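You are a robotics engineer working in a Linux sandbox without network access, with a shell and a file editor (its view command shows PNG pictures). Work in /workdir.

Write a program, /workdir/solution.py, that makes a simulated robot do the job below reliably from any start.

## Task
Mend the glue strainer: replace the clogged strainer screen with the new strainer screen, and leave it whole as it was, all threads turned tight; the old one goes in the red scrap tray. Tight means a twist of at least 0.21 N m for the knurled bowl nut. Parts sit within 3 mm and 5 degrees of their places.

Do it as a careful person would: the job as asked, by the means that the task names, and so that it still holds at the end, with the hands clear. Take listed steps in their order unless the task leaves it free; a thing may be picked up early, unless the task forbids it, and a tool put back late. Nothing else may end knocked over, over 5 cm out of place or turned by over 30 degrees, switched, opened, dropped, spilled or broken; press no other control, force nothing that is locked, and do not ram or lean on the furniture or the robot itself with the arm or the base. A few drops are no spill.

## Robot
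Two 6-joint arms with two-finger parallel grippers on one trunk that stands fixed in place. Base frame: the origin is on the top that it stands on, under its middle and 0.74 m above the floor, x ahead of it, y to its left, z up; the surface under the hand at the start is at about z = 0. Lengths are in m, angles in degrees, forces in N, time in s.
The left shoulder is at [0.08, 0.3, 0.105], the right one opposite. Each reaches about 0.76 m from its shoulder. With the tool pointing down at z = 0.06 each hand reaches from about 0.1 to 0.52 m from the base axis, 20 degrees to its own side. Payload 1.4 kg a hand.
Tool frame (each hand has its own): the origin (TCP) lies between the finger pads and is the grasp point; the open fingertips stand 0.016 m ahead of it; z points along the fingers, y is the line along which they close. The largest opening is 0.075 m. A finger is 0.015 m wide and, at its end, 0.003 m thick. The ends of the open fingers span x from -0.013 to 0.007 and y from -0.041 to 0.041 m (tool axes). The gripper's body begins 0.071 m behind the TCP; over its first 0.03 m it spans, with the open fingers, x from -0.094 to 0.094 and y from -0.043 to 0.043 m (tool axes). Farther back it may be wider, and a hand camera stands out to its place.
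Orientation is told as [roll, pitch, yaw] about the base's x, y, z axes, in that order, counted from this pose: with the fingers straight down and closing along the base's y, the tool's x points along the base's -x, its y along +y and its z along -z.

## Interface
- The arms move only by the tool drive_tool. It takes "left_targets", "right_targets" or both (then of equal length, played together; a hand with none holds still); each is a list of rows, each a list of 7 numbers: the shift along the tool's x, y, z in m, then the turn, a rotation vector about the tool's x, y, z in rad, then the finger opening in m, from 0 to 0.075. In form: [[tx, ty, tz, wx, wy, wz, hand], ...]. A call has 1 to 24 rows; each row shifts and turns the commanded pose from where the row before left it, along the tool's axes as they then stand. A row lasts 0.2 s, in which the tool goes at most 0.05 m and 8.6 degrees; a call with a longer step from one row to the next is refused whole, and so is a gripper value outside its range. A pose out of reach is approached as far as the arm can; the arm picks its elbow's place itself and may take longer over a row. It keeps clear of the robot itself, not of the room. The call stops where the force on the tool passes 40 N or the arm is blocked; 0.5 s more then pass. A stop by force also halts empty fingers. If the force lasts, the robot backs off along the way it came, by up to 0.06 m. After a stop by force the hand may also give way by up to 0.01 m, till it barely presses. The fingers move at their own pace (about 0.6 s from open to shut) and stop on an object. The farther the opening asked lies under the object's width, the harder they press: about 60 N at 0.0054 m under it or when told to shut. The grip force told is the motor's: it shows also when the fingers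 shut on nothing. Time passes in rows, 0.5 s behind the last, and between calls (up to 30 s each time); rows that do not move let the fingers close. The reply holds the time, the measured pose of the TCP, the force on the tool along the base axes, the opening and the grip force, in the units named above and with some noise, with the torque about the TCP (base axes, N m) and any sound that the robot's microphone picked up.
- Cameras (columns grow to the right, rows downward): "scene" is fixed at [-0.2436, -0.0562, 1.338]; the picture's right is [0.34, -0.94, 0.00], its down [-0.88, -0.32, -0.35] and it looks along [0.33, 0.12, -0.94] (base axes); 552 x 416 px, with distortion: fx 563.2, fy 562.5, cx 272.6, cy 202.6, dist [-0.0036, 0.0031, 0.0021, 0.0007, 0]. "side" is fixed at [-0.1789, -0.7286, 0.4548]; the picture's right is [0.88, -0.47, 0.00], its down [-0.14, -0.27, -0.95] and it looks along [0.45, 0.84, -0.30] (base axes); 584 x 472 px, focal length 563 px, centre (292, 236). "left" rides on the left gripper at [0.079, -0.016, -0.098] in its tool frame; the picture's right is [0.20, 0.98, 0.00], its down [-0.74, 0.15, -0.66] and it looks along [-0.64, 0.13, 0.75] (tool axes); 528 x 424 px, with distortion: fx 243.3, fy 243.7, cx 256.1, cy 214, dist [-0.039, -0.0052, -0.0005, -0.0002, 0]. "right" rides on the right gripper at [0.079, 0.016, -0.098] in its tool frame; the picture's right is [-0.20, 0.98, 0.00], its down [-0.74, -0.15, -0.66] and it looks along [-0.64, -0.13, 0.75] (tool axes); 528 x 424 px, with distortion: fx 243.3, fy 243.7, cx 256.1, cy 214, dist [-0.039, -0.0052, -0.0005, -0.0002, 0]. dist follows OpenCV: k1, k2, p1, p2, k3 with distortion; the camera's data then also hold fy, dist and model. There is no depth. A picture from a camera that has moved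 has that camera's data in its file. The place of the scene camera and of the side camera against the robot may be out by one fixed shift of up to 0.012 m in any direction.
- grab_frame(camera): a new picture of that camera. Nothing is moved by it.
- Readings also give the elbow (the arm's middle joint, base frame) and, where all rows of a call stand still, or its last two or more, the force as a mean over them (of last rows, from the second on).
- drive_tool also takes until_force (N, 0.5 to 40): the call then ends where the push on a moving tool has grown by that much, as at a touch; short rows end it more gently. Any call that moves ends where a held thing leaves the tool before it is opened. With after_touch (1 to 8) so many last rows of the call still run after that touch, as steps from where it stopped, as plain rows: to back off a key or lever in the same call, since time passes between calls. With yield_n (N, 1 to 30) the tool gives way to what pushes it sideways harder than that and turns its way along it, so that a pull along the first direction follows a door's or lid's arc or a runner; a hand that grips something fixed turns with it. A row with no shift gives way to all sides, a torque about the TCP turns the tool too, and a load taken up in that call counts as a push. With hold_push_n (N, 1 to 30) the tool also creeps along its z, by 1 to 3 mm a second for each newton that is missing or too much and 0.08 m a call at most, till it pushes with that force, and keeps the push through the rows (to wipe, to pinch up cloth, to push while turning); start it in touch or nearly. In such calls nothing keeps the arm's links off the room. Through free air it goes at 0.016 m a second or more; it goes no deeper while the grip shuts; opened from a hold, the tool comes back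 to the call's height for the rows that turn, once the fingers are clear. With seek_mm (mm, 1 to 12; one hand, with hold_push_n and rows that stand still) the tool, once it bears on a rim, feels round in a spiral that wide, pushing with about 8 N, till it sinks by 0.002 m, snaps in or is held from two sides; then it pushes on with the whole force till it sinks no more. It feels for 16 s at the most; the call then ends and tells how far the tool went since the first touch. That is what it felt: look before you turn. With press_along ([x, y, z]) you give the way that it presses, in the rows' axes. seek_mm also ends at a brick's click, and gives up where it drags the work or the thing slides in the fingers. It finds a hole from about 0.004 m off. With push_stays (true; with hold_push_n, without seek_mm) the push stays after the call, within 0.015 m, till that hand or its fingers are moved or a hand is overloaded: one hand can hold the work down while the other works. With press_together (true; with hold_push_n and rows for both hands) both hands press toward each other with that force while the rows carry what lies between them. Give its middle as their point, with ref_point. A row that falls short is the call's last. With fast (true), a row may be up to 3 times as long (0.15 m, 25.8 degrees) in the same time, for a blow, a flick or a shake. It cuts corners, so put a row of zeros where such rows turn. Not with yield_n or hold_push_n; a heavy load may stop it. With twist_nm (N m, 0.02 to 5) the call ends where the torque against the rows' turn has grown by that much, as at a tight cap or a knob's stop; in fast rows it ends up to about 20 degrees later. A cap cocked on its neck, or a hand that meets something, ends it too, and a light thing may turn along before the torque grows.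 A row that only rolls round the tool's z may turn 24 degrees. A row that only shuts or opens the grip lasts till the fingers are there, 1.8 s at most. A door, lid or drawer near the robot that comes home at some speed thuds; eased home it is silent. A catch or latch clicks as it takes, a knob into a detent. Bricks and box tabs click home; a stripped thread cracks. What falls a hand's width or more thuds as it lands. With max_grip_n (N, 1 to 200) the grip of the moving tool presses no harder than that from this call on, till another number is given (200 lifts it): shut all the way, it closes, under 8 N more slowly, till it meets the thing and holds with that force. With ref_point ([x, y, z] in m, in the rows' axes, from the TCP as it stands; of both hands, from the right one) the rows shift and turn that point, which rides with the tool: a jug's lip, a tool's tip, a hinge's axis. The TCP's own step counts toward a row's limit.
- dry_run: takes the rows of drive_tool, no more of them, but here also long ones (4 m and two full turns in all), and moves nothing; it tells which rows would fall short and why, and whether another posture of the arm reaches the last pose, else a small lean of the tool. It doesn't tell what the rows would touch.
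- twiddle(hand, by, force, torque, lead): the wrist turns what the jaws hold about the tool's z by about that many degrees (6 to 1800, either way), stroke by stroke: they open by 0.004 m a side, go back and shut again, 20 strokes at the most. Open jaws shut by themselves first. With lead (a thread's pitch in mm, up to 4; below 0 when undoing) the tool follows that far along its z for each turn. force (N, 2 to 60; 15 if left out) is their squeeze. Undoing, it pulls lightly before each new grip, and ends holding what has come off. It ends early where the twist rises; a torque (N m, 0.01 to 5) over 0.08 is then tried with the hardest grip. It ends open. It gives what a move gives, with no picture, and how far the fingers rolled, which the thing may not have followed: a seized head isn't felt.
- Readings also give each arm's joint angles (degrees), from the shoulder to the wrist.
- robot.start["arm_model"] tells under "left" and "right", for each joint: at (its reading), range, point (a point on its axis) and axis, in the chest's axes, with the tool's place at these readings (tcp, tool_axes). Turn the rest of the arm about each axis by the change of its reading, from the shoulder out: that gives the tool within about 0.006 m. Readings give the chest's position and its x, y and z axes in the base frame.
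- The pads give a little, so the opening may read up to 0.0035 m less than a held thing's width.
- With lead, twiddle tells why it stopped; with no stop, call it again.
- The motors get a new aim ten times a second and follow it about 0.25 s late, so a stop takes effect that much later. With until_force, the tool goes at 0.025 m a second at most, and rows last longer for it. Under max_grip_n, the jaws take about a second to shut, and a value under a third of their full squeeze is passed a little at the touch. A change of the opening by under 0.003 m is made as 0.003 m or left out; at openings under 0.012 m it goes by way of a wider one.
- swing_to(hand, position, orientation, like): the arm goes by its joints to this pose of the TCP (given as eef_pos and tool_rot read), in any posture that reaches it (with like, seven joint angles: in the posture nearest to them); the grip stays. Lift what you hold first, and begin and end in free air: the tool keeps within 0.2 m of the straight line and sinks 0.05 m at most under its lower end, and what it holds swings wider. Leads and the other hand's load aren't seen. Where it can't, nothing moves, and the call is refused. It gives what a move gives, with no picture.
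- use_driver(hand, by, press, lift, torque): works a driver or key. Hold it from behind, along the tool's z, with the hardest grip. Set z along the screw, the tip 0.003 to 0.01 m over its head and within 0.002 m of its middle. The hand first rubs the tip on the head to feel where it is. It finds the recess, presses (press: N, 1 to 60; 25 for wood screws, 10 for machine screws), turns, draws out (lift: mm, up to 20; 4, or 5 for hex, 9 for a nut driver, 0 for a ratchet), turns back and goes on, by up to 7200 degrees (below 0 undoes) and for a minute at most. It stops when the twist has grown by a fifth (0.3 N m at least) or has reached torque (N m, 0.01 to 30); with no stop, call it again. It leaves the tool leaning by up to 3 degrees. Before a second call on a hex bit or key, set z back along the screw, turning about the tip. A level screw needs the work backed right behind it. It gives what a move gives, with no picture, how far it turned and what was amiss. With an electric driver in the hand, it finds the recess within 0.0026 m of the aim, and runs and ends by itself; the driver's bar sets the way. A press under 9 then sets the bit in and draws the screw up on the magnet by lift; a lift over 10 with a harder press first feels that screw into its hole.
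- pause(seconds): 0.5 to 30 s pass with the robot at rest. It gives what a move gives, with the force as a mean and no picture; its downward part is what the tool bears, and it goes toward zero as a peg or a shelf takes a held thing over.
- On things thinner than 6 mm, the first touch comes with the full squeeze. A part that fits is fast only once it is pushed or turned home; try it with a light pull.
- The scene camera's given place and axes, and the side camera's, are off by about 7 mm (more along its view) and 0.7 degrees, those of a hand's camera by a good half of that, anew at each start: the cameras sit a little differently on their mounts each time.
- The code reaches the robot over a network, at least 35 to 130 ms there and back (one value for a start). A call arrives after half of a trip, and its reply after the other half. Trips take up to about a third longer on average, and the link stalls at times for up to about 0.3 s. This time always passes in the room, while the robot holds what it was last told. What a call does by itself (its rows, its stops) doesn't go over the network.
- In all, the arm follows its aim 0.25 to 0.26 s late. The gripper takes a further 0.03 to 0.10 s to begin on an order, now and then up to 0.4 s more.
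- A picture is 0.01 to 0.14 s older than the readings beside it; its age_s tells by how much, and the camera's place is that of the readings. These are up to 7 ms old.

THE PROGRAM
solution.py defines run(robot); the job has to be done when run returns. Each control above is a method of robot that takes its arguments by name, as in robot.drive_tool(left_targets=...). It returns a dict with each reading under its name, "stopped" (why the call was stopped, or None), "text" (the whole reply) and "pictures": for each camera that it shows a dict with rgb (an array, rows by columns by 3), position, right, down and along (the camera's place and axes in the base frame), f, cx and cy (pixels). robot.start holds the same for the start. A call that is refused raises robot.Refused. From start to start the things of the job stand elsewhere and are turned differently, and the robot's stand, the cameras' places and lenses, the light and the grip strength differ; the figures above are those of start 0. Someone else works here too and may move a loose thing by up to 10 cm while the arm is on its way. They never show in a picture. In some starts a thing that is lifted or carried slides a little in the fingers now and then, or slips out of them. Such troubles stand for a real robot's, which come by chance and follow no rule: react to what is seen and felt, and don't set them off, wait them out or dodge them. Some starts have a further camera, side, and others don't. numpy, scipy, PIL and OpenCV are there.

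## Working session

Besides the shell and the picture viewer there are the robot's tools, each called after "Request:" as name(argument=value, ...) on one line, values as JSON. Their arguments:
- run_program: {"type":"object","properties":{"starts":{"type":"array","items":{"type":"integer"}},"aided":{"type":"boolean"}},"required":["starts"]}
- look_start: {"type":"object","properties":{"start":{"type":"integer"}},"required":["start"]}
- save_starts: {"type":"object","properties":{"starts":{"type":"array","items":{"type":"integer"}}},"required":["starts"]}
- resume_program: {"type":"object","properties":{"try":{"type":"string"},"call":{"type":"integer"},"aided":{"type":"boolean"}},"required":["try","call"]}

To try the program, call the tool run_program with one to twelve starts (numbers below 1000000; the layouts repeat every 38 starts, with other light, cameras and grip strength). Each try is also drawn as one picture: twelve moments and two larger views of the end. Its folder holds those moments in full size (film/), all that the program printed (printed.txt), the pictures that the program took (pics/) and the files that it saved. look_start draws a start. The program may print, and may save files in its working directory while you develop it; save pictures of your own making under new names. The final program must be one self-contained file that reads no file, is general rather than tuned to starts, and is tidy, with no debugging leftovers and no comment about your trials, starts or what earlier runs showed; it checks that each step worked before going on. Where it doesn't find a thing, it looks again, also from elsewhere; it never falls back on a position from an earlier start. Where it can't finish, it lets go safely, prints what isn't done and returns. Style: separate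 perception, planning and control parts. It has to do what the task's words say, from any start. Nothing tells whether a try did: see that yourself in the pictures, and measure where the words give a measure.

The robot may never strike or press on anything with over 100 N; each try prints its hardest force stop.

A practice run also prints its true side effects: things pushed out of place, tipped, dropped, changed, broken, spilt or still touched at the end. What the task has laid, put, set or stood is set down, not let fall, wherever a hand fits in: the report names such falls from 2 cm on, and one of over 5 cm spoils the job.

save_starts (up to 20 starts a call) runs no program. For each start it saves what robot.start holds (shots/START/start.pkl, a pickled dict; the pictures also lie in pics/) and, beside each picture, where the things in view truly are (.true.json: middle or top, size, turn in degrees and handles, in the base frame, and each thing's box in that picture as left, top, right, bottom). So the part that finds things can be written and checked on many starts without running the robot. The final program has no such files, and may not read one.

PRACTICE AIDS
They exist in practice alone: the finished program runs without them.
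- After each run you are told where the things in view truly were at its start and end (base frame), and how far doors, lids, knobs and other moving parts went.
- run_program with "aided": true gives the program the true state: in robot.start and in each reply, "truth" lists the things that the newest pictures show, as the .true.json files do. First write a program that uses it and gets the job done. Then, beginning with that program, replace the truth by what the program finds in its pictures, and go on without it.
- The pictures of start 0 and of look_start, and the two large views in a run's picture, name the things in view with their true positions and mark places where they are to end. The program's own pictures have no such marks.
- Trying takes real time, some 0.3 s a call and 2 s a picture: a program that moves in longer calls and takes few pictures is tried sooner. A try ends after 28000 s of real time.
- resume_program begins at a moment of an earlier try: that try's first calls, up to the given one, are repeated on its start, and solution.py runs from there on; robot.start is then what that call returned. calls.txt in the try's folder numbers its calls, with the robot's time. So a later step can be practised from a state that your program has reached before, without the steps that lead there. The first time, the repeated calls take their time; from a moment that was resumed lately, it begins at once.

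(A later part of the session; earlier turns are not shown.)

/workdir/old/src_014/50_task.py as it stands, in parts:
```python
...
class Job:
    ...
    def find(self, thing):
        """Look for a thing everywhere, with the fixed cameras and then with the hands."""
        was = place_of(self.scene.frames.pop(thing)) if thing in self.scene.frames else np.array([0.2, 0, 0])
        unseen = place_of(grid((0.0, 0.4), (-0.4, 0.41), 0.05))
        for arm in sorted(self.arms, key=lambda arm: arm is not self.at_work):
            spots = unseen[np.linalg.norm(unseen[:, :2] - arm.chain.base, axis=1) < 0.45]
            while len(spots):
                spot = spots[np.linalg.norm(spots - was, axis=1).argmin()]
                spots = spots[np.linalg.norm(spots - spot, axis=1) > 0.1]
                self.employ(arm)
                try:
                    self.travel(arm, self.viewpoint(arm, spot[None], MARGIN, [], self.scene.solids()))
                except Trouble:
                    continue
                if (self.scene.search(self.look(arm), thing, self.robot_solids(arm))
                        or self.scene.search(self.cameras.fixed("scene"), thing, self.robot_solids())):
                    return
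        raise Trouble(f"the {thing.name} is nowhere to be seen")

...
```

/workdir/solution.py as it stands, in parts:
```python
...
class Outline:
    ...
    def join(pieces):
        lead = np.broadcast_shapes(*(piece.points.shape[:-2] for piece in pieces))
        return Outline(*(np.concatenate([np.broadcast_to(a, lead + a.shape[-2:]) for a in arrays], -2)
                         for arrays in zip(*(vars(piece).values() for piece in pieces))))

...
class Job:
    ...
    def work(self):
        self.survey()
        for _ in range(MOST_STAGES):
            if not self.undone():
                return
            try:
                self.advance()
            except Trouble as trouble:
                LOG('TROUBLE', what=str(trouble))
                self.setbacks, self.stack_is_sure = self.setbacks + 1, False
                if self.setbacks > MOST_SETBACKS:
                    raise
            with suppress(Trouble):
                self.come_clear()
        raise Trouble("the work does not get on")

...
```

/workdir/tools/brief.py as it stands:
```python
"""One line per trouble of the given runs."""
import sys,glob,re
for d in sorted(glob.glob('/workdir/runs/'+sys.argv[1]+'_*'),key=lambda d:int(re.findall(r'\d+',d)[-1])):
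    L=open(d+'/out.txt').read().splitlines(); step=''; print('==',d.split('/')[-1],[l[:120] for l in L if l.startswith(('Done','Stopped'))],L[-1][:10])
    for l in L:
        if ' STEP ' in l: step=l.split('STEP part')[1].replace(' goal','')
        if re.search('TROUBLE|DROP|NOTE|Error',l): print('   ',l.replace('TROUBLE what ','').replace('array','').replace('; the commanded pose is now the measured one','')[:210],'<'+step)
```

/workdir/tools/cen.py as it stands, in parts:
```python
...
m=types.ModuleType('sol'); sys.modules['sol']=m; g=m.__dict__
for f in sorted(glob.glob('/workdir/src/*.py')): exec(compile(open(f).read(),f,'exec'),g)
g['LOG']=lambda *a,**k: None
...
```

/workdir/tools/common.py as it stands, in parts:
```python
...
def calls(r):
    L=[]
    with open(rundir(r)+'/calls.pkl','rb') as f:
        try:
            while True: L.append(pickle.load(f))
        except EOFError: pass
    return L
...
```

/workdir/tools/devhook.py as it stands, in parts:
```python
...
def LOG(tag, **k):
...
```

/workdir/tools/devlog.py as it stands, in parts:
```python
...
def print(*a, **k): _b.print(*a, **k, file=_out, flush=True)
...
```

Request:
run_program(starts=[23,2,3,4,5,6,12,14,24,25,26,28], aided=true)

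```text
start 23: the program ran to its end; ended at 768 s after 384 calls; force stops 0; side effects: none; picture: runs/021_start23/film.png
truly, at the start (base frame, m): new strainer screen middle [0.03, 0.132, 0.031], turned 6.0 degrees; blue screen retainer middle [0.17, 0.1, 0.11], turned -90.0 degrees; clear strainer bowl middle [0.17, 0.1, 0.083], turned -90.0 degrees; red sealing collar middle [0.17, 0.1, 0.128], turned -90.0 degrees; knurled bowl nut middle [0.17, 0.1, 0.142], turned -90.0 degrees; clogged strainer screen middle [0.17, 0.1, 0.073], turned -90.0 degrees; red scrap tray inside top [0.157, -0.107, 0.004], turned 89.0 degrees; leaflet middle [0.339, 0.239, 0.133], turned -93.0 degrees; red scrap tray middle [0.157, -0.107, 0.015], turned 89.0 degrees; ink cartridge middle [0.77, -0.05, 0.098], turned -90.0 degrees
truly, at the end (base frame, m): new strainer screen middle [0.17, 0.099, 0.073], turned -5.0 degrees; blue screen retainer middle [0.17, 0.101, 0.11], turned -94.0 degrees; clear strainer bowl middle [0.17, 0.099, 0.083], turned -89.0 degrees; red sealing collar middle [0.17, 0.1, 0.129], turned -88.0 degrees; knurled bowl nut middle [0.17, 0.1, 0.142], turned 3.0 degrees; clogged strainer screen middle [0.159, -0.11, 0.035], turned -56.0 degrees; red scrap tray inside top [0.157, -0.107, 0.004], turned 89.0 degrees; leaflet middle [0.339, 0.239, 0.133], turned -93.0 degrees; red scrap tray middle [0.157, -0.107, 0.015], turned 89.0 degrees
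Done: the strainer has its new screen and is tight; the old screen is in the tray. | troubles 0

start 2: the program ran to its end; ended at 704 s after 366 calls; force stops 0; side effects: none; picture: runs/021_start2/film.png
truly, at the start (base frame, m): new strainer screen middle [0.007, 0.088, 0.031], turned -155.0 degrees; blue screen retainer middle [0.17, 0.15, 0.11], turned -90.0 degrees; clear strainer bowl middle [0.17, 0.15, 0.083], turned -90.0 degrees; red sealing collar middle [0.17, 0.15, 0.128], turned -90.0 degrees; knurled bowl nut middle [0.17, 0.15, 0.142], turned -90.0 degrees; clogged strainer screen middle [0.17, 0.15, 0.073], turned -90.0 degrees; red scrap tray inside top [0.2, -0.16, 0.004], turned -90.0 degrees; leaflet middle [0.454, 0.24, 0.133], turned -86.0 degrees; red scrap tray middle [0.2, -0.16, 0.015], turned -90.0 degrees
truly, at the end (base frame, m): new strainer screen middle [0.17, 0.149, 0.073], turned -94.0 degrees; blue screen retainer middle [0.17, 0.15, 0.11], turned -91.0 degrees; clear strainer bowl middle [0.17, 0.15, 0.083], turned -85.0 degrees; red sealing collar middle [0.17, 0.15, 0.129], turned -170.0 degrees; knurled bowl nut middle [0.17, 0.15, 0.142], turned 59.0 degrees; clogged strainer screen middle [0.202, -0.168, 0.035], turned -129.0 degrees; red scrap tray inside top [0.2, -0.16, 0.004], turned -90.0 degrees; leaflet middle [0.454, 0.24, 0.133], turned -86.0 degrees; red scrap tray middle [0.2, -0.16, 0.015], turned -90.0 degrees
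Done: the strainer has its new screen and is tight; the old screen is in the tray. | troubles 0

start 3: the program ran to its end; ended at 704 s after 387 calls; force stops 0; side effects: none; picture: runs/021_start3/film.png
truly, at the start (base frame, m): new strainer screen middle [-0.002, -0.11, 0.031], turned -89.0 degrees; blue screen retainer middle [0.12, 0.1, 0.11], turned -90.0 degrees; clear strainer bowl middle [0.12, 0.1, 0.083], turned -90.0 degrees; red sealing collar middle [0.12, 0.1, 0.128], turned -90.0 degrees; knurled bowl nut middle [0.12, 0.1, 0.142], turned -90.0 degrees; clogged strainer screen middle [0.12, 0.1, 0.073], turned -90.0 degrees; red scrap tray inside top [0.126, -0.075, 0.004], turned -94.0 degrees; leaflet middle [0.469, 0.133, 0.133], turned -67.0 degrees; red scrap tray middle [0.126, -0.075, 0.015], turned -94.0 degrees; ink cartridge middle [0.72, -0.05, 0.098], turned -90.0 degrees; ink cartridge middle [0.72, 0.0, 0.098], turned -90.0 degrees
truly, at the end (base frame, m): new strainer screen middle [0.12, 0.1, 0.073], turned -19.0 degrees; blue screen retainer middle [0.12, 0.101, 0.11], turned -80.0 degrees; clear strainer bowl middle [0.12, 0.1, 0.083], turned -89.0 degrees; red sealing collar middle [0.12, 0.1, 0.129], turned -79.0 degrees; knurled bowl nut middle [0.12, 0.1, 0.142], turned -9.0 degrees; clogged strainer screen middle [0.125, -0.075, 0.035], turned -157.0 degrees; red scrap tray inside top [0.126, -0.075, 0.004], turned -94.0 degrees
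Done: the strainer has its new screen and is tight; the old screen is in the tray. | troubles 0

start 4: the program ran to its end; ended at 691 s after 371 calls; force stops 0; side effects: none; picture: runs/021_start4/film.png
truly, at the start (base frame, m): new strainer screen middle [0.111, -0.007, 0.031], turned -109.0 degrees; blue screen retainer middle [0.17, 0.15, 0.11], turned -90.0 degrees; clear strainer bowl middle [0.17, 0.15, 0.083], turned -90.0 degrees; red sealing collar middle [0.17, 0.15, 0.128], turned -90.0 degrees; knurled bowl nut middle [0.17, 0.15, 0.142], turned -90.0 degrees; clogged strainer screen middle [0.17, 0.15, 0.073], turned -90.0 degrees; red scrap tray inside top [0.2, -0.16, 0.004], turned -90.0 degrees; leaflet middle [0.448, 0.229, 0.133], turned -92.0 degrees; red scrap tray middle [0.2, -0.16, 0.015], turned -90.0 degrees
truly, at the end (base frame, m): new strainer screen middle [0.17, 0.15, 0.073], turned -47.0 degrees; blue screen retainer middle [0.17, 0.149, 0.11], turned -86.0 degrees; clear strainer bowl middle [0.17, 0.15, 0.083], turned -88.0 degrees; red sealing collar middle [0.17, 0.15, 0.129], turned -171.0 degrees; knurled bowl nut middle [0.17, 0.15, 0.142], turned -46.0 degrees; clogged strainer screen middle [0.199, -0.161, 0.035], turned -119.0 degrees; red scrap tray inside top [0.2, -0.16, 0.004], turned -90.0 degrees; red scrap tray middle [0.2, -0.16, 0.015], turned -90.0 degrees; leaflet middle [0.448, 0.229, 0.133], turned -92.0 degrees
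Done: the strainer has its new screen and is tight; the old screen is in the tray. | troubles 0

start 5: the program ran to its end; ended at 918 s after 465 calls; force stops 0; side effects: none; picture: runs/021_start5/film.png
truly, at the start (base frame, m): new strainer screen middle [0.086, 0.079, 0.031], turned 58.0 degrees; blue screen retainer middle [0.17, 0.1, 0.11], turned -90.0 degrees; clear strainer bowl middle [0.17, 0.1, 0.083], turned -90.0 degrees; red sealing collar middle [0.17, 0.1, 0.128], turned -90.0 degrees; knurled bowl nut middle [0.17, 0.1, 0.142], turned -90.0 degrees; clogged strainer screen middle [0.17, 0.1, 0.073], turned -90.0 degrees; red scrap tray inside top [0.167, -0.095, 0.004], turned 148.0 degrees; leaflet middle [0.442, 0.181, 0.133], turned -69.0 degrees; red scrap tray middle [0.167, -0.095, 0.015], turned 148.0 degrees; ink cartridge middle [0.77, -0.05, 0.098], turned -90.0 degrees
truly, at the end (base frame, m): new strainer screen middle [0.17, 0.1, 0.073], turned 50.0 degrees; blue screen retainer middle [0.17, 0.1, 0.11], turned -121.0 degrees; clear strainer bowl middle [0.17, 0.1, 0.083], turned -83.0 degrees; red sealing collar middle [0.17, 0.1, 0.129], turned -110.0 degrees; knurled bowl nut middle [0.17, 0.1, 0.142], turned -104.0 degrees; clogged strainer screen middle [0.167, -0.098, 0.035], turned -114.0 degrees; red scrap tray inside top [0.167, -0.095, 0.004], turned 148.0 degrees; leaflet middle [0.442, 0.181, 0.133], turned -69.0 degrees; red scrap tray middle [0.167, -0.095, 0.015], turned 148.0 degrees
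Done: the strainer has its new screen and is tight; the old screen is in the tray. | troubles 2

start 6: the program ran to its end; ended at 698 s after 358 calls; force stops 0; side effects: none; picture: runs/021_start6/film.png
truly, at the start (base frame, m): new strainer screen middle [0.145, -0.178, 0.031], turned -113.0 degrees; blue screen retainer middle [0.17, -0.05, 0.11], turned -90.0 degrees; clear strainer bowl middle [0.17, -0.05, 0.083], turned -90.0 degrees; red sealing collar middle [0.17, -0.05, 0.128], turned -90.0 degrees; knurled bowl nut middle [0.17, -0.05, 0.142], turned -90.0 degrees; clogged strainer screen middle [0.17, -0.05, 0.073], turned -90.0 degrees; red scrap tray inside top [0.2, -0.36, 0.004], turned -90.0 degrees; red scrap tray middle [0.2, -0.36, 0.015], turned -90.0 degrees; leaflet middle [0.38, 0.024, 0.133], turned -69.0 degrees; ink cartridge middle [0.77, -0.2, 0.098], turned -90.0 degrees; ink cartridge middle [0.77, -0.15, 0.098], turned -90.0 degrees
truly, at the end (base frame, m): new strainer screen middle [0.17, -0.05, 0.073], turned -61.0 degrees; blue screen retainer middle [0.17, -0.05, 0.11], turned -89.0 degrees; clear strainer bowl middle [0.17, -0.05, 0.083], turned -88.0 degrees; red sealing collar middle [0.17, -0.05, 0.129], turned -89.0 degrees; knurled bowl nut middle [0.17, -0.05, 0.142], turned 15.0 degrees; clogged strainer screen middle [0.201, -0.36, 0.035], turned -132.0 degrees; red scrap tray inside top [0.2, -0.36, 0.004], turned -90.0 degrees; red scrap tray middle [0.2, -0.36, 0.015], turned -90.0 degrees
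Done: the strainer has its new screen and is tight; the old screen is in the tray. | troubles 0

start 12: the program ran to its end; ended at 732 s after 402 calls; force stops 0; side effects: none; picture: runs/021_start12/film.png
truly, at the start (base frame, m): new strainer screen middle [0.107, 0.167, 0.031], turned -104.0 degrees; blue screen retainer middle [0.17, 0.05, 0.11], turned -90.0 degrees; clear strainer bowl middle [0.17, 0.05, 0.083], turned -90.0 degrees; red sealing collar middle [0.17, 0.05, 0.128], turned -90.0 degrees; knurled bowl nut middle [0.17, 0.05, 0.142], turned -90.0 degrees; clogged strainer screen middle [0.17, 0.05, 0.073], turned -90.0 degrees; red scrap tray inside top [0.2, -0.091, 0.004], turned -6.0 degrees; leaflet middle [0.456, -0.008, 0.133], turned -98.0 degrees; red scrap tray middle [0.2, -0.091, 0.015], turned -6.0 degrees; ink cartridge middle [0.77, -0.1, 0.098], turned -90.0 degrees; ink cartridge middle [0.77, -0.05, 0.098], turned -90.0 degrees
truly, at the end (base frame, m): new strainer screen middle [0.17, 0.05, 0.073], turned -138.0 degrees; blue screen retainer middle [0.17, 0.05, 0.11], turned -81.0 degrees; clear strainer bowl middle [0.17, 0.05, 0.083], turned -94.0 degrees; red sealing collar middle [0.169, 0.05, 0.129], turned -131.0 degrees; knurled bowl nut middle [0.17, 0.05, 0.142], turned -11.0 degrees; clogged strainer screen middle [0.205, -0.097, 0.035], turned -86.0 degrees; red scrap tray inside top [0.2, -0.091, 0.004], turned -6.0 degrees
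Done: the strainer has its new screen and is tight; the old screen is in the tray. | troubles 0

start 14: the program ran to its end; ended at 701 s after 377 calls; force stops 0; side effects: none; picture: runs/021_start14/film.png
truly, at the start (base frame, m): new strainer screen middle [0.196, -0.037, 0.031], turned -2.0 degrees; blue screen retainer middle [0.17, 0.1, 0.11], turned -90.0 degrees; clear strainer bowl middle [0.17, 0.1, 0.083], turned -90.0 degrees; red sealing collar middle [0.17, 0.1, 0.128], turned -90.0 degrees; knurled bowl nut middle [0.17, 0.1, 0.142], turned -90.0 degrees; clogged strainer screen middle [0.17, 0.1, 0.073], turned -90.0 degrees; red scrap tray inside top [0.2, -0.21, 0.004], turned -90.0 degrees; leaflet middle [0.46, 0.122, 0.133], turned -78.0 degrees; red scrap tray middle [0.2, -0.21, 0.015], turned -90.0 degrees; ink cartridge middle [0.77, -0.05, 0.098], turned -90.0 degrees
truly, at the end (base frame, m): new strainer screen middle [0.17, 0.1, 0.073], turned -5.0 degrees; blue screen retainer middle [0.17, 0.101, 0.11], turned -110.0 degrees; clear strainer bowl middle [0.17, 0.1, 0.083], turned -83.0 degrees; red sealing collar middle [0.17, 0.1, 0.129], turned -81.0 degrees; knurled bowl nut middle [0.17, 0.1, 0.142], turned 57.0 degrees; clogged strainer screen middle [0.201, -0.215, 0.035], turned -114.0 degrees; red scrap tray inside top [0.2, -0.21, 0.004], turned -90.0 degrees; red scrap tray middle [0.2, -0.21, 0.015], turned -90.0 degrees
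Done: the strainer has its new screen and is tight; the old screen is in the tray. | troubles 0

start 24: the program ran to its end; ended at 690 s after 362 calls; force stops 0; side effects: none; picture: runs/021_start24/film.png
truly, at the start (base frame, m): new strainer screen middle [0.116, -0.011, 0.031], turned -160.0 degrees; blue screen retainer middle [0.17, 0.1, 0.11], turned -90.0 degrees; clear strainer bowl middle [0.17, 0.1, 0.083], turned -90.0 degrees; red sealing collar middle [0.17, 0.1, 0.128], turned -90.0 degrees; knurled bowl nut middle [0.17, 0.1, 0.142], turned -90.0 degrees; clogged strainer screen middle [0.17, 0.1, 0.073], turned -90.0 degrees; red scrap tray inside top [0.2, -0.21, 0.004], turned -90.0 degrees; leaflet middle [0.451, 0.068, 0.133], turned -105.0 degrees; red scrap tray middle [0.2, -0.21, 0.015], turned -90.0 degrees; ink cartridge middle [0.77, -0.05, 0.098], turned -90.0 degrees
truly, at the end (base frame, m): new strainer screen middle [0.17, 0.1, 0.073], turned -142.0 degrees; blue screen retainer middle [0.17, 0.101, 0.11], turned -130.0 degrees; clear strainer bowl middle [0.17, 0.1, 0.083], turned -91.0 degrees; red sealing collar middle [0.17, 0.1, 0.129], turned -79.0 degrees; knurled bowl nut middle [0.17, 0.1, 0.142], turned -9.0 degrees; clogged strainer screen middle [0.199, -0.214, 0.035], turned -109.0 degrees; red scrap tray inside top [0.2, -0.21, 0.004], turned -90.0 degrees; red scrap tray middle [0.2, -0.21, 0.015], turned -90.0 degrees
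Done: the strainer has its new screen and is tight; the old screen is in the tray. | troubles 1

start 25: the program ran to its end; ended at 756 s after 416 calls; force stops 0; side effects: none; picture: runs/021_start25/film.png
truly, at the start (base frame, m): new strainer screen middle [0.235, 0.096, 0.031], turned 87.0 degrees; blue screen retainer middle [0.17, 0.15, 0.11], turned -90.0 degrees; clear strainer bowl middle [0.17, 0.15, 0.083], turned -90.0 degrees; red sealing collar middle [0.17, 0.15, 0.128], turned -90.0 degrees; knurled bowl nut middle [0.17, 0.15, 0.142], turned -90.0 degrees; clogged strainer screen middle [0.17, 0.15, 0.073], turned -90.0 degrees; red scrap tray inside top [0.191, -0.04, 0.004], turned -104.0 degrees; leaflet middle [0.425, 0.089, 0.133], turned -78.0 degrees; red scrap tray middle [0.191, -0.04, 0.015], turned -104.0 degrees
truly, at the end (base frame, m): new strainer screen middle [0.17, 0.151, 0.073], turned 12.0 degrees; blue screen retainer middle [0.17, 0.15, 0.11], turned -86.0 degrees; clear strainer bowl middle [0.17, 0.15, 0.083], turned -93.0 degrees; red sealing collar middle [0.17, 0.15, 0.129], turned -79.0 degrees; knurled bowl nut middle [0.17, 0.15, 0.142], turned -19.0 degrees; clogged strainer screen middle [0.197, -0.045, 0.035], turned -85.0 degrees; red scrap tray inside top [0.191, -0.04, 0.004], turned -104.0 degrees
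Done: the strainer has its new screen and is tight; the old screen is in the tray. | troubles 0

start 26: the program ran to its end; ended at 692 s after 356 calls; force stops 0; side effects: none; picture: runs/021_start26/film.png
truly, at the start (base frame, m): new strainer screen middle [0.151, 0.132, 0.031], turned -47.0 degrees; blue screen retainer middle [0.17, 0.05, 0.11], turned -90.0 degrees; clear strainer bowl middle [0.17, 0.05, 0.083], turned -90.0 degrees; red sealing collar middle [0.17, 0.05, 0.128], turned -90.0 degrees; knurled bowl nut middle [0.17, 0.05, 0.142], turned -90.0 degrees; clogged strainer screen middle [0.17, 0.05, 0.073], turned -90.0 degrees; red scrap tray inside top [0.197, -0.127, 0.004], turned 57.0 degrees; leaflet middle [0.462, -0.08, 0.133], turned -78.0 degrees; red scrap tray middle [0.197, -0.127, 0.015], turned 57.0 degrees; ink cartridge middle [0.77, -0.1, 0.098], turned -90.0 degrees; ink cartridge middle [0.77, -0.05, 0.098], turned -90.0 degrees
truly, at the end (base frame, m): new strainer screen middle [0.17, 0.05, 0.073], turned -92.0 degrees; blue screen retainer middle [0.169, 0.05, 0.11], turned -91.0 degrees; clear strainer bowl middle [0.169, 0.05, 0.083], turned -90.0 degrees; red sealing collar middle [0.169, 0.05, 0.128], turned -91.0 degrees; knurled bowl nut middle [0.17, 0.05, 0.142], turned -63.0 degrees; clogged strainer screen middle [0.2, -0.13, 0.035], turned -86.0 degrees; red scrap tray inside top [0.197, -0.127, 0.004], turned 57.0 degrees; red scrap tray middle [0.197, -0.127, 0.015], turned 57.0 degrees
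Done: the strainer has its new screen and is tight; the old screen is in the tray. | troubles 0

start 28: the program ran to its end; ended at 687 s after 360 calls; force stops 0; side effects: none; picture: runs/021_start28/film.png
truly, at the start (base frame, m): new strainer screen middle [0.188, 0.149, 0.031], turned 156.0 degrees; blue screen retainer middle [0.17, 0.05, 0.11], turned -90.0 degrees; clear strainer bowl middle [0.17, 0.05, 0.083], turned -90.0 degrees; red sealing collar middle [0.17, 0.05, 0.128], turned -90.0 degrees; knurled bowl nut middle [0.17, 0.05, 0.142], turned -90.0 degrees; clogged strainer screen middle [0.17, 0.05, 0.073], turned -90.0 degrees; red scrap tray inside top [0.178, -0.116, 0.004], turned -44.0 degrees; leaflet middle [0.477, -0.044, 0.133], turned -85.0 degrees; red scrap tray middle [0.178, -0.116, 0.015], turned -44.0 degrees; ink cartridge middle [0.77, -0.05, 0.098], turned -90.0 degrees
truly, at the end (base frame, m): new strainer screen middle [0.17, 0.049, 0.073], turned -160.0 degrees; blue screen retainer middle [0.17, 0.05, 0.11], turned -68.0 degrees; clear strainer bowl middle [0.17, 0.05, 0.083], turned -92.0 degrees; red sealing collar middle [0.17, 0.05, 0.129], turned -110.0 degrees; knurled bowl nut middle [0.17, 0.05, 0.142], turned -2.0 degrees; clogged strainer screen middle [0.177, -0.119, 0.035], turned -129.0 degrees; red scrap tray inside top [0.178, -0.116, 0.004], turned -44.0 degrees; red scrap tray middle [0.178, -0.116, 0.015], turned -44.0 degrees
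Done: the strainer has its new screen and is tight; the old screen is in the tray. | troubles 0
```

```bash
cd /workdir && cp -r src old/src_021 && python tools/brief.py 021
```

```text
== 021_start2 ['Done: the strainer has its new screen and is tight; the old screen is in the tray.'] 365 703.0 
== 021_start3 ['Done: the strainer has its new screen and is tight; the old screen is in the tray.'] 386 702.8 
== 021_start4 ['Done: the strainer has its new screen and is tight; the old screen is in the tray.'] 370 690.2 
== 021_start5 ['Done: the strainer has its new screen and is tight; the old screen is in the tray.'] 464 916.2 
    275 495.8  47 the left arm was held up: stopped in row 6 (left hand): the held thing left the tool < nut onto the stud
    283 501.6  48 DROP nut tool [295.1   2.7  77. ] | [299.  -1.   9.] y-104 t0 | [299.  -1.   9.] y-104 t0 | [299.  -1.   9.] y-104 t0 < nut onto the stud
    300 558.7  79 NOTE what found nut tilt 0.0 at [298.3   0.4   0.2] yaw 0 true [299.  -1.   9.] y-104 t0 < nut onto the stud
    316 583.9  82 the left arm was held up: stopped in row 3 (left hand): the held thing left the tool < nut onto the stud
    324 589.6  83 DROP nut tool [249.8  21.3 141.4] | [152.   6.   9.] y-113 t1 | [151.   7.   9.] y-115 t0 | [151.   7.   9.] y-115 t0 < nut onto the stud
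    341 643.9 113 NOTE what found nut tilt 0.0 at [150.1   9.8   1.4] yaw -0 true [151.   7.   9.] y-115 t0 < nut onto the stud
== 021_start6 ['Done: the strainer has its new screen and is tight; the old screen is in the tray.'] 357 696.8 
== 021_start12 ['Done: the strainer has its new screen and is tight; the old screen is in the tray.'] 401 730.7 
== 021_start14 ['Done: the strainer has its new screen and is tight; the old screen is in the tray.'] 376 699.5 
== 021_start23 ['Done: the strainer has its new screen and is tight; the old screen is in the tray.'] 382 760.0 
    382 760.0  53 NOTE what found clogged screen tilt 0.0 at [ 161.9 -108.7    1.8] yaw -34 true [ 159. -110.   35.] y-56 t0 < clogged screen into the tray
== 021_start24 ['Done: the strainer has its new screen and is tight; the old screen is in the tray.'] 361 688.8 
    170 345.8  30 the new screen has been moved < new screen onto the stud
== 021_start25 ['Done: the strainer has its new screen and is tight; the old screen is in the tray.'] 415 754.3 
== 021_start26 ['Done: the strainer has its new screen and is tight; the old screen is in the tray.'] 355 690.5 
== 021_start28 ['Done: the strainer has its new screen and is tight; the old screen is in the tray.'] 359 685.4 
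```

View /workdir/runs/021_start5/film.png

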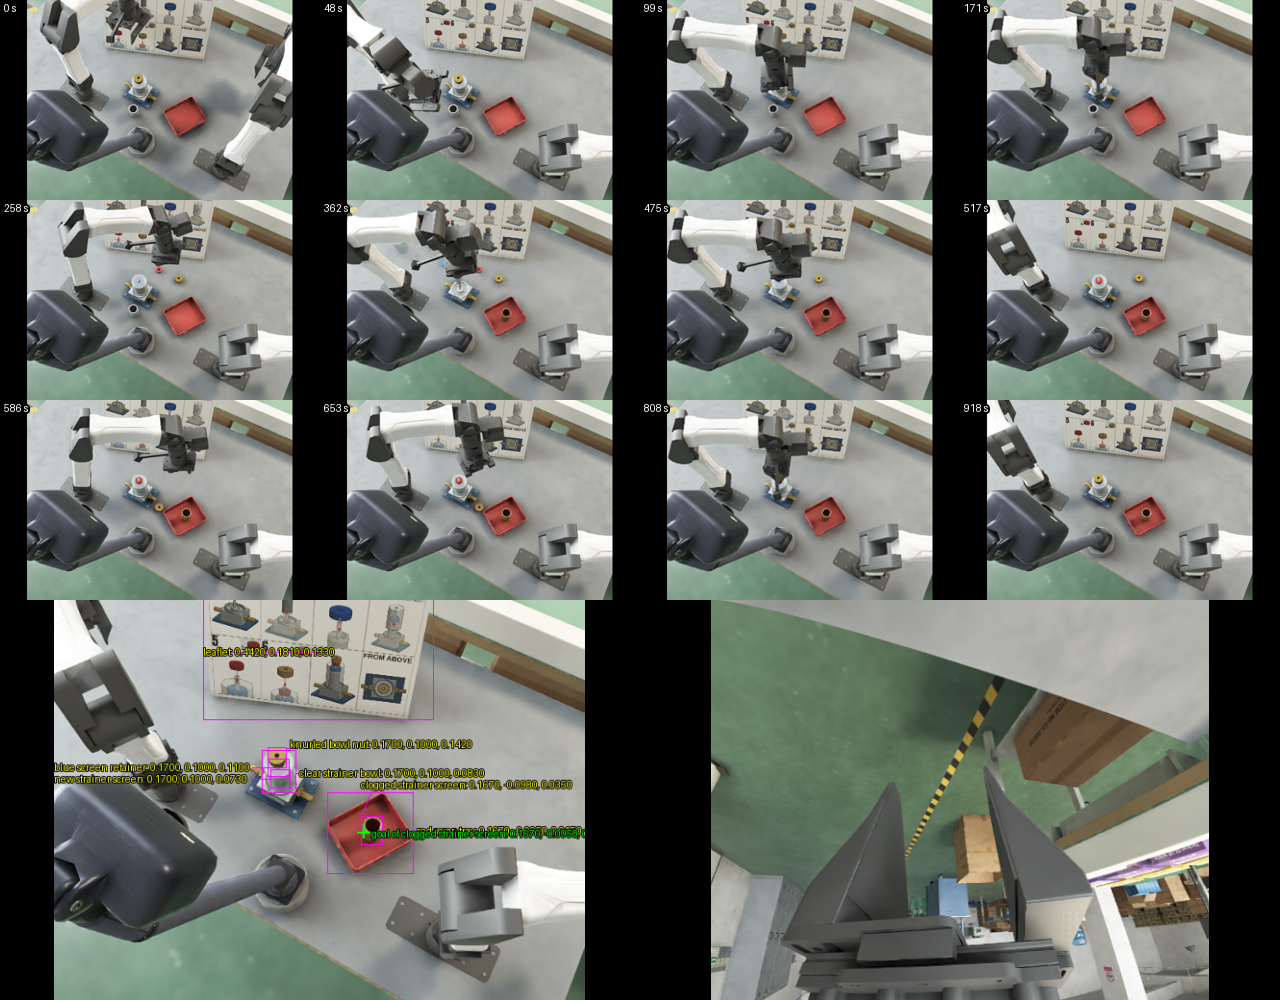

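```bash
cd /workdir && cat > build.py <<'EOF'
import sys,glob,re
mode=sys.argv[1]
s='\n\n\n'.join(open(f).read().strip('\n') for f in sorted(glob.glob('/workdir/src/*.py')))+'\n'
if mode=='final':
    s=s.replace("except Trouble as trouble:\n                LOG('TROUBLE'","except Trouble:\n                LOG('TROUBLE'")
    s=re.sub(r'^ *LOG\(.*\n','',s,flags=re.M)
    assert 'LOG' not in s and '_true' not in s
else:
    s+=open('/workdir/tools/devlog.py').read()+open('/workdir/tools/devhook.py').read()
    for a in sys.argv[2:]:
        if ':' in a: r,n=a.split(':'); s+=f"REPLAY=({glob.glob('/workdir/runs/'+r+'*')[0]+'/calls.pkl'!r},{n})\n"
        elif '=' in a: s+=a+'\n'
        else: s+=open(a).read()
open('/workdir/solution.py','w').write(s); compile(s,'solution.py','exec'); print(len(s.splitlines()),'lines')
EOF
python build.py final && awk 'length>120{print FILENAME":"FNR": "length}' solution.py; cat src/00_head.py src/10_geometry.py
```

```text
2496 lines
solution.py:1521: 131
solution.py:1759: 121
"""Replace the clogged screen of the glue strainer and close the strainer again.

The file has five parts: geometry (poses, arms, the things of the job), perception
(finding those things in pictures), planning (grips and free paths), control (moving
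one arm) and the task, which uses the others step by step.
Lengths are in m and angles in rad. A pose is a 4 x 4 matrix in the base frame.
"""
import copy
from contextlib import suppress
from dataclasses import dataclass, replace
from functools import partial

import cv2
import numpy as np
from scipy import ndimage
from scipy.optimize import least_squares
from scipy.sparse.csgraph import dijkstra
from scipy.spatial.transform import Rotation

MM = 0.001
DEG = np.pi / 180
UP = np.array([0.0, 0.0, 1.0])
SIDES = ("left", "right")


class Trouble(Exception):
    """A step did not work out."""


# ======================================================================================
# Geometry
# ======================================================================================

FINGERS_DOWN = np.diag([-1.0, 1.0, -1.0])


def unit(v):
    return v / np.maximum(np.linalg.norm(v, axis=-1, keepdims=True), 1e-12)


def wrap(angle):
    return (angle + np.pi) % (2 * np.pi) - np.pi


def turn(vector):
    """Rotation matrices of rotation vectors."""
    vector = np.array(vector, float)
    matrices = Rotation.from_rotvec(vector.reshape(-1, 3)).as_matrix()
    return matrices.reshape(vector.shape + (3,))


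def turn_vector(matrix):
    """Rotation vectors of rotation matrices."""
    vectors = Rotation.from_matrix(matrix.reshape(-1, 3, 3)).as_rotvec()
    return vectors.reshape(matrix.shape[:-1])


def pose(place=(0, 0, 0), axes=np.eye(3)):
    place, axes = np.asarray(place, float), np.asarray(axes, float)
    result = np.zeros(np.broadcast_shapes(place.shape[:-1], axes.shape[:-2]) + (4, 4))
    result[..., :3, :3], result[..., :3, 3], result[..., 3, 3] = axes, place, 1
    return result


def level_pose(x, y, yaw=0.0, z=0.0):
    """Poses of things that stand upright."""
    x, y, yaw, z = np.broadcast_arrays(x, y, yaw, z)
    return pose(np.stack([x, y, z], -1), turn(yaw[..., None] * UP))


def place_of(frame):
    return frame[..., :3, 3]


def yaw_of(frame):
    return np.arctan2(frame[..., 1, 0], frame[..., 0, 0])


def apart(frame, other):
    """The level distance between two poses."""
    return np.linalg.norm(frame[:2, 3] - other[:2, 3])


def inverse(frame):
    back = np.swapaxes(frame[..., :3, :3], -1, -2)
    return pose(-(back @ frame[..., :3, 3:])[..., 0], back)


def carry(frame, points):
    """Points (..., n, 3) given in a frame, expressed in that frame's parent."""
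    return points @ np.swapaxes(frame[..., :3, :3], -1, -2) + frame[..., None, :3, 3]


def nudge(frame, step):
    """A pose shifted by step[:3] and turned about its origin by step[3:], in parent axes."""
    step = np.asarray(step, float)
    return pose(place_of(frame) + step[..., :3], turn(step[..., 3:]) @ frame[..., :3, :3])


def step_between(start, end):
    """The nudge that takes start to end."""
    change = end[..., :3, :3] @ np.swapaxes(start[..., :3, :3], -1, -2)
    return np.concatenate([place_of(end) - place_of(start), turn_vector(change)], -1)


def raised(frame, height):
    return pose(place_of(frame) + np.multiply.outer(height, UP), frame[..., :3, :3])


def squared_up(axes):
    """The rotation matrix nearest to three rounded axes, given as rows."""
    u, _, vt = np.linalg.svd(np.transpose(axes))
    return u @ vt


@dataclass
class Solid:
    """A box, or a cylinder along its z, grown all round by `pad`."""
    frame: np.ndarray
    half: tuple
    round: bool = False
    pad: float = 0.0

    def moved(self, frame):
        return Solid(frame @ self.frame, self.half, self.round, self.pad)

    def distance(self, points):
        local = np.abs((points - place_of(self.frame)) @ self.frame[:3, :3])
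        if self.round:
            local = np.stack([np.hypot(local[..., 0], local[..., 1]), local[..., 2]], -1)
        beyond = local - (self.half[1:] if self.round else self.half)
        outside = np.sqrt((np.maximum(beyond, 0) ** 2).sum(-1))
        return outside + np.minimum(beyond.max(-1), 0) - self.pad

    def corners(self):
        """Points whose convex hull is about the solid."""
        x, y, z = np.add(self.half, self.pad)
        if self.round:
            rim = [(x * np.cos(a), x * np.sin(a)) for a in np.arange(24) * np.pi / 12]
        else:
            rim = [(x, y), (-x, y), (-x, -y), (x, -y)]
        return carry(self.frame, np.array([(*xy, h) for xy in rim for h in (-z, z)]))


def box(half_x, half_y, bottom, top, x=0.0, y=0.0):
    return Solid(pose((x, y, (bottom + top) / 2)), (half_x, half_y, (top - bottom) / 2))


def drum(radius, bottom, top, x=0.0, y=0.0):
    return Solid(pose((x, y, (bottom + top) / 2)), (radius, radius, (top - bottom) / 2), True)


def capsule(start, end, radius):
    span = np.subtract(end, start)
    axes = Rotation.align_vectors([unit(span)], [UP])[0].as_matrix()
    return Solid(pose(np.add(start, end) / 2, axes), (0, 0, np.linalg.norm(span) / 2), True, radius)


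class Chain:
    """The six joints of an arm as its motors know them."""
    JOINTS = [0, 1, 3, 4, 5, 6]

    def __init__(self, start, side):
        model, chest = start["arm_model"][side], np.array(start["chest position"])
        self.zero = np.array(model["at"])[self.JOINTS] * DEG
        self.low, self.high = np.array(model["range"])[self.JOINTS].T * DEG
        self.points = np.array(model["point"])[self.JOINTS] + chest
        self.axes = unit(np.array(model["axis"])[self.JOINTS])
        self.cross = np.cross(np.eye(3), self.axes[:, None])
        self.tool = pose(model["tcp"] + chest, squared_up(model["tool_axes"]))
        self.base = self.points[0, :2]

    def moved(self, frame):
        other = copy.copy(self)
        other.points, other.axes = carry(frame, self.points), self.axes @ frame[:3, :3].T
        other.cross = np.cross(np.eye(3), other.axes[:, None])
        other.tool, other.base = frame @ self.tool, other.points[0, :2]
        return other

    def links(self, q):
        """How each link has moved from the model's posture: (..., 6, 4, 4)."""
        angle = (q - self.zero)[..., None, None]
        axes = np.eye(3) + np.sin(angle) * self.cross + (1 - np.cos(angle)) * (self.cross @ self.cross)
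        moves = pose(self.points - (axes @ self.points[..., None])[..., 0], axes)
        for i in range(1, 6):
            moves[..., i, :, :] = moves[..., i - 1, :, :] @ moves[..., i, :, :]
        return moves

    def forward(self, q):
        return self.links(q)[..., 5, :, :] @ self.tool

    def skeleton(self, q):
        """The tool's pose and a point and the direction of each joint's axis."""
        moves = self.links(q)
        points = carry(moves, self.points[:, None])[..., 0, :]
        axes = (moves[..., :3, :3] @ self.axes[..., None])[..., 0]
        return moves[..., 5, :, :] @ self.tool, points, axes

    def bearing(self, place):
        """The direction in which a place lies from this arm's foot."""
        return np.arctan2(place[..., 1] - self.base[1], place[..., 0] - self.base[0])

    def solve(self, goal, seed=None):
        """Joint angles for tool poses, with the elbow up; NaN where there are none."""
        q = np.zeros(goal.shape[:-2] + (6,))
        if seed is None:
            q[...] = np.array([0, 10, 100, 60, 90, 0]) * DEG
            q[..., 0] = self.bearing(place_of(goal)) * self.axes[0, 2]
        else:
            q[...] = seed
        for _ in range(20):
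            tool, points, axes = self.skeleton(q)
            miss = step_between(tool, goal) * [1, 1, 1, 0.2, 0.2, 0.2]
            if np.abs(miss).max() < 1e-6:
                break
            rates = np.concatenate([np.cross(axes, place_of(tool)[..., None, :] - points), 0.2 * axes], -1)
            normal = rates @ np.swapaxes(rates, -1, -2) + 1e-5 * np.eye(6)
            change = np.linalg.solve(normal, rates @ miss[..., None])[..., 0]
            q += change / np.maximum(1, np.abs(change).max(-1, keepdims=True) / 0.5)
        q[np.abs(miss).max(-1) > 1e-4] = np.nan
        return q

    def levers(self, q):
        """The lever with which the hand's weight turns each joint."""
        tool, points, axes = self.skeleton(q)
        middle = carry(tool, np.array([[-0.044, 0, -0.12]]))
        return (axes * np.cross(middle - points, -UP)).sum(-1)


@dataclass(eq=False)
class Thing:
    """Something that stands on the top. Its frame lies in its underside."""
    name: str
    body: list          # solids in that frame


STANDING, LYING, FLIPPED = 0.0, np.pi / 2, np.pi       # tilts of a part about its frame's y


@dataclass(eq=False)
class Part:
    """A round part of the strainer. Its frame is level and lies under its middle, however it is tilted."""
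    name: str
    radius: float
    height: float
    hole: float         # radius of the hole in its top
    hub: float          # height of a narrower lower end
    seat: float         # height of its underside in the whole strainer
    entry: float        # height of its underside from which on it has to be well centred
    reach: float        # height above its underside down to which the fingertips go
    tint: str           # how it stands out, see TINTS
    squeeze: float      # grip force, N
    pitch: float        # the hand's lean that suits it best
    one_way: bool       # whether its two ends differ
    tilt: float = STANDING

    def is_clear(self):
        return self.tint == "glassy"

    def lies(self):
        return abs(np.sin(self.tilt)) > abs(np.cos(self.tilt))

    def top(self):
        return abs(np.cos(self.tilt)) * self.height + abs(np.sin(self.tilt)) * 2 * self.radius

    def tilted(self, tilt):
        return replace(self, tilt=tilt)

    def shape(self):
        """Where its underside and its axis are in its frame."""
        axes = turn([0, self.tilt, 0])
        return pose(self.top() / 2 * UP - self.height / 2 * axes[:, 2], axes)

    @property
    def body(self):
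        return [drum(self.radius, 0, self.height).moved(self.shape())]


def strainer_parts():
    """The parts on the stud from the bottom up, and the new screen."""
    def part(name, sizes, tint, squeeze, pitch, one_way=False):
        return Part(name, *np.array(sizes) * MM, tint, squeeze, pitch * DEG, one_way)

    stack = [part("clogged screen", (17.4, 62, 13.4, 0, 42, 50, 34), "brass", 25, 20),
             part("retainer", (18.4, 11, 4.8, 0, 104, 144, 1.5), "blue", 35, 10),
             part("bowl", (27.6, 82, 4.8, 0, 42, 66, 50), "glassy", 25, 25, one_way=True),
             part("collar", (12.35, 9, 4.8, 0, 124, 144, 1.5), "red", 35, 10),
             part("nut", (15.9, 18, 4.1, 5, 133, 144, 3), "brass", 60, 10, one_way=True)]
    return stack, part("new screen", (17.4, 62, 13.4, 0, 42, 50, 34), "any", 25, 20)


HUB_RADIUS = 8.3 * MM
BOWL_WALL, BOWL_TOP, BOWL_PLAY = 2.5 * MM, 6 * MM, 7.7 * MM      # the play is that round the screen
STUD_RADIUS, STUD_TOP = 4 * MM, 143.4 * MM
THREAD_PITCH, THREAD_TURNS = 1.25 * MM, 6
STUD = drum(STUD_RADIUS, 0.042, STUD_TOP)
ROUND_STUD = drum(0.035, 0.042, 0.15)       # where a lost part may be caught
STRAINER = Thing("strainer", [box(0.045, 0.060, 0, 0.009), box(0.034, 0.036, 0, 0.042),
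                              box(0.010, 0.073, 0.014, 0.034), drum(0.0315, 0.042, 0.049), STUD])

TRAY_HALF, TRAY_FLOOR, TRAY_HEIGHT = (0.065, 0.055), 0.004, 0.030
TRAY = Thing("scrap tray", [wall for side in (-1, 1) for wall in (
    box(2 * MM, TRAY_HALF[1], 0, TRAY_HEIGHT, x=side * (TRAY_HALF[0] - 2 * MM)),
    box(TRAY_HALF[0], 2 * MM, 0, TRAY_HEIGHT, y=side * (TRAY_HALF[1] - 2 * MM)))])

# The leaflet's frame lies in the middle of its front edge, x pointing to its back.
LEAFLET_HALF_WIDTH, LEAFLET_LENGTH = 0.21, 0.306
LEAFLET_BOARD = pose(axes=turn([0, 30 * DEG, 0]))
LEAFLET = Thing("leaflet", [box(0.004, LEAFLET_HALF_WIDTH, 0, LEAFLET_LENGTH, x=0.004).moved(LEAFLET_BOARD),
                            box(0.097, LEAFLET_HALF_WIDTH, 0, 0.006, x=0.097),
                            box(0.020, 0.175, 0, 0.19, x=0.13)])

BENCH = np.array([(-0.23, 0.42), (-0.62, 0.62)])    # how far the top reaches from the strainer, in x and y

MAST = [drum(0.051, 0, 0.05), drum(0.046, 0, 0.075), drum(0.036, 0, 0.11, x=-0.004),
        capsule((-0.015, 0, 0.11), (-0.165, 0, 0.55), 0.022)]

FINGER_TIP = 16 * MM
FULL_OPENING = 0.075


def hand_spheres(side, opening):
    """Rows of (x, y, z, radius) in the tool frame that cover the gripper and its camera."""
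    spheres = []
    for z, back, radius in [(14, -5, 2), (8, -8, 2.5), (0, -15, 3), (-10, -24, 4), (-22, -35, 6),
                            (-36, -50, 9), (-52, -80, 12)]:
        front = 8 - radius
        for x in np.linspace(back, front, int((front - back) / (2 * radius + 6)) + 2):
            spheres += [(x, s * (opening / MM / 2 + radius), z, radius) for s in (-1, 1)]
    spheres += [(x, y, -90, 21) for x in (-74, -44, -13) for y in (-26, 0, 26)]
    spheres += [(-44, 0, z, 35) for z in (-125, -160, -195)] + [(-80, 0, -122, 22)]
    spheres += [(x, 0, -133 + x / 5, 9) for x in (0, 16, 32, 48, 64)]
    spheres += [(84, -16 if side == "left" else 16, -109, 19)]
    return np.array(spheres) * MM


def part_spheres(part, in_hand):
    """Rows of (x, y, z, radius) in the tool frame that cover a held part."""
    size = min(part.height / 2, part.radius / 2)
    heights = np.linspace(size, part.height - size, int(part.height / size / 2))
    centres = [((part.radius - size) * np.cos(a), (part.radius - size) * np.sin(a), z)
               for a in np.arange(8) * np.pi / 4 for z in heights]
    return np.c_[carry(in_hand @ part.shape(), np.array(centres)), np.full(len(centres), size)]


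def foot_plate(chain):
    return box(0.038, 0.102, 0, 0.008, *chain.base)


def arm_capsules(chain, q, whole=True):
    """An arm as an obstacle; without `whole`, just what its own hand can run into."""
    tool, points, _ = chain.skeleton(q)
    solids = [capsule([*chain.base, 0], points[0], 0.045), capsule(points[0], points[1], 0.045),
              capsule(points[1], points[2], 0.04)]
    if whole:
        hand = carry(tool, np.array([(-44, 0, -195), (-44, 0, -70), (-20, -45, -55), (-20, 45, -55),
                                     (0, -38, 5), (0, 38, 5), (0, 0, -130), (84, 0, -109)]) * MM)
        solids += [capsule(points[2], points[3], 0.07), capsule(points[3], points[4], 0.055),
                   capsule(hand[0], hand[1], 0.06), capsule(hand[2], hand[4], 0.03),
                   capsule(hand[3], hand[5], 0.03), capsule(hand[6], hand[7], 0.035)]
    return solids
```

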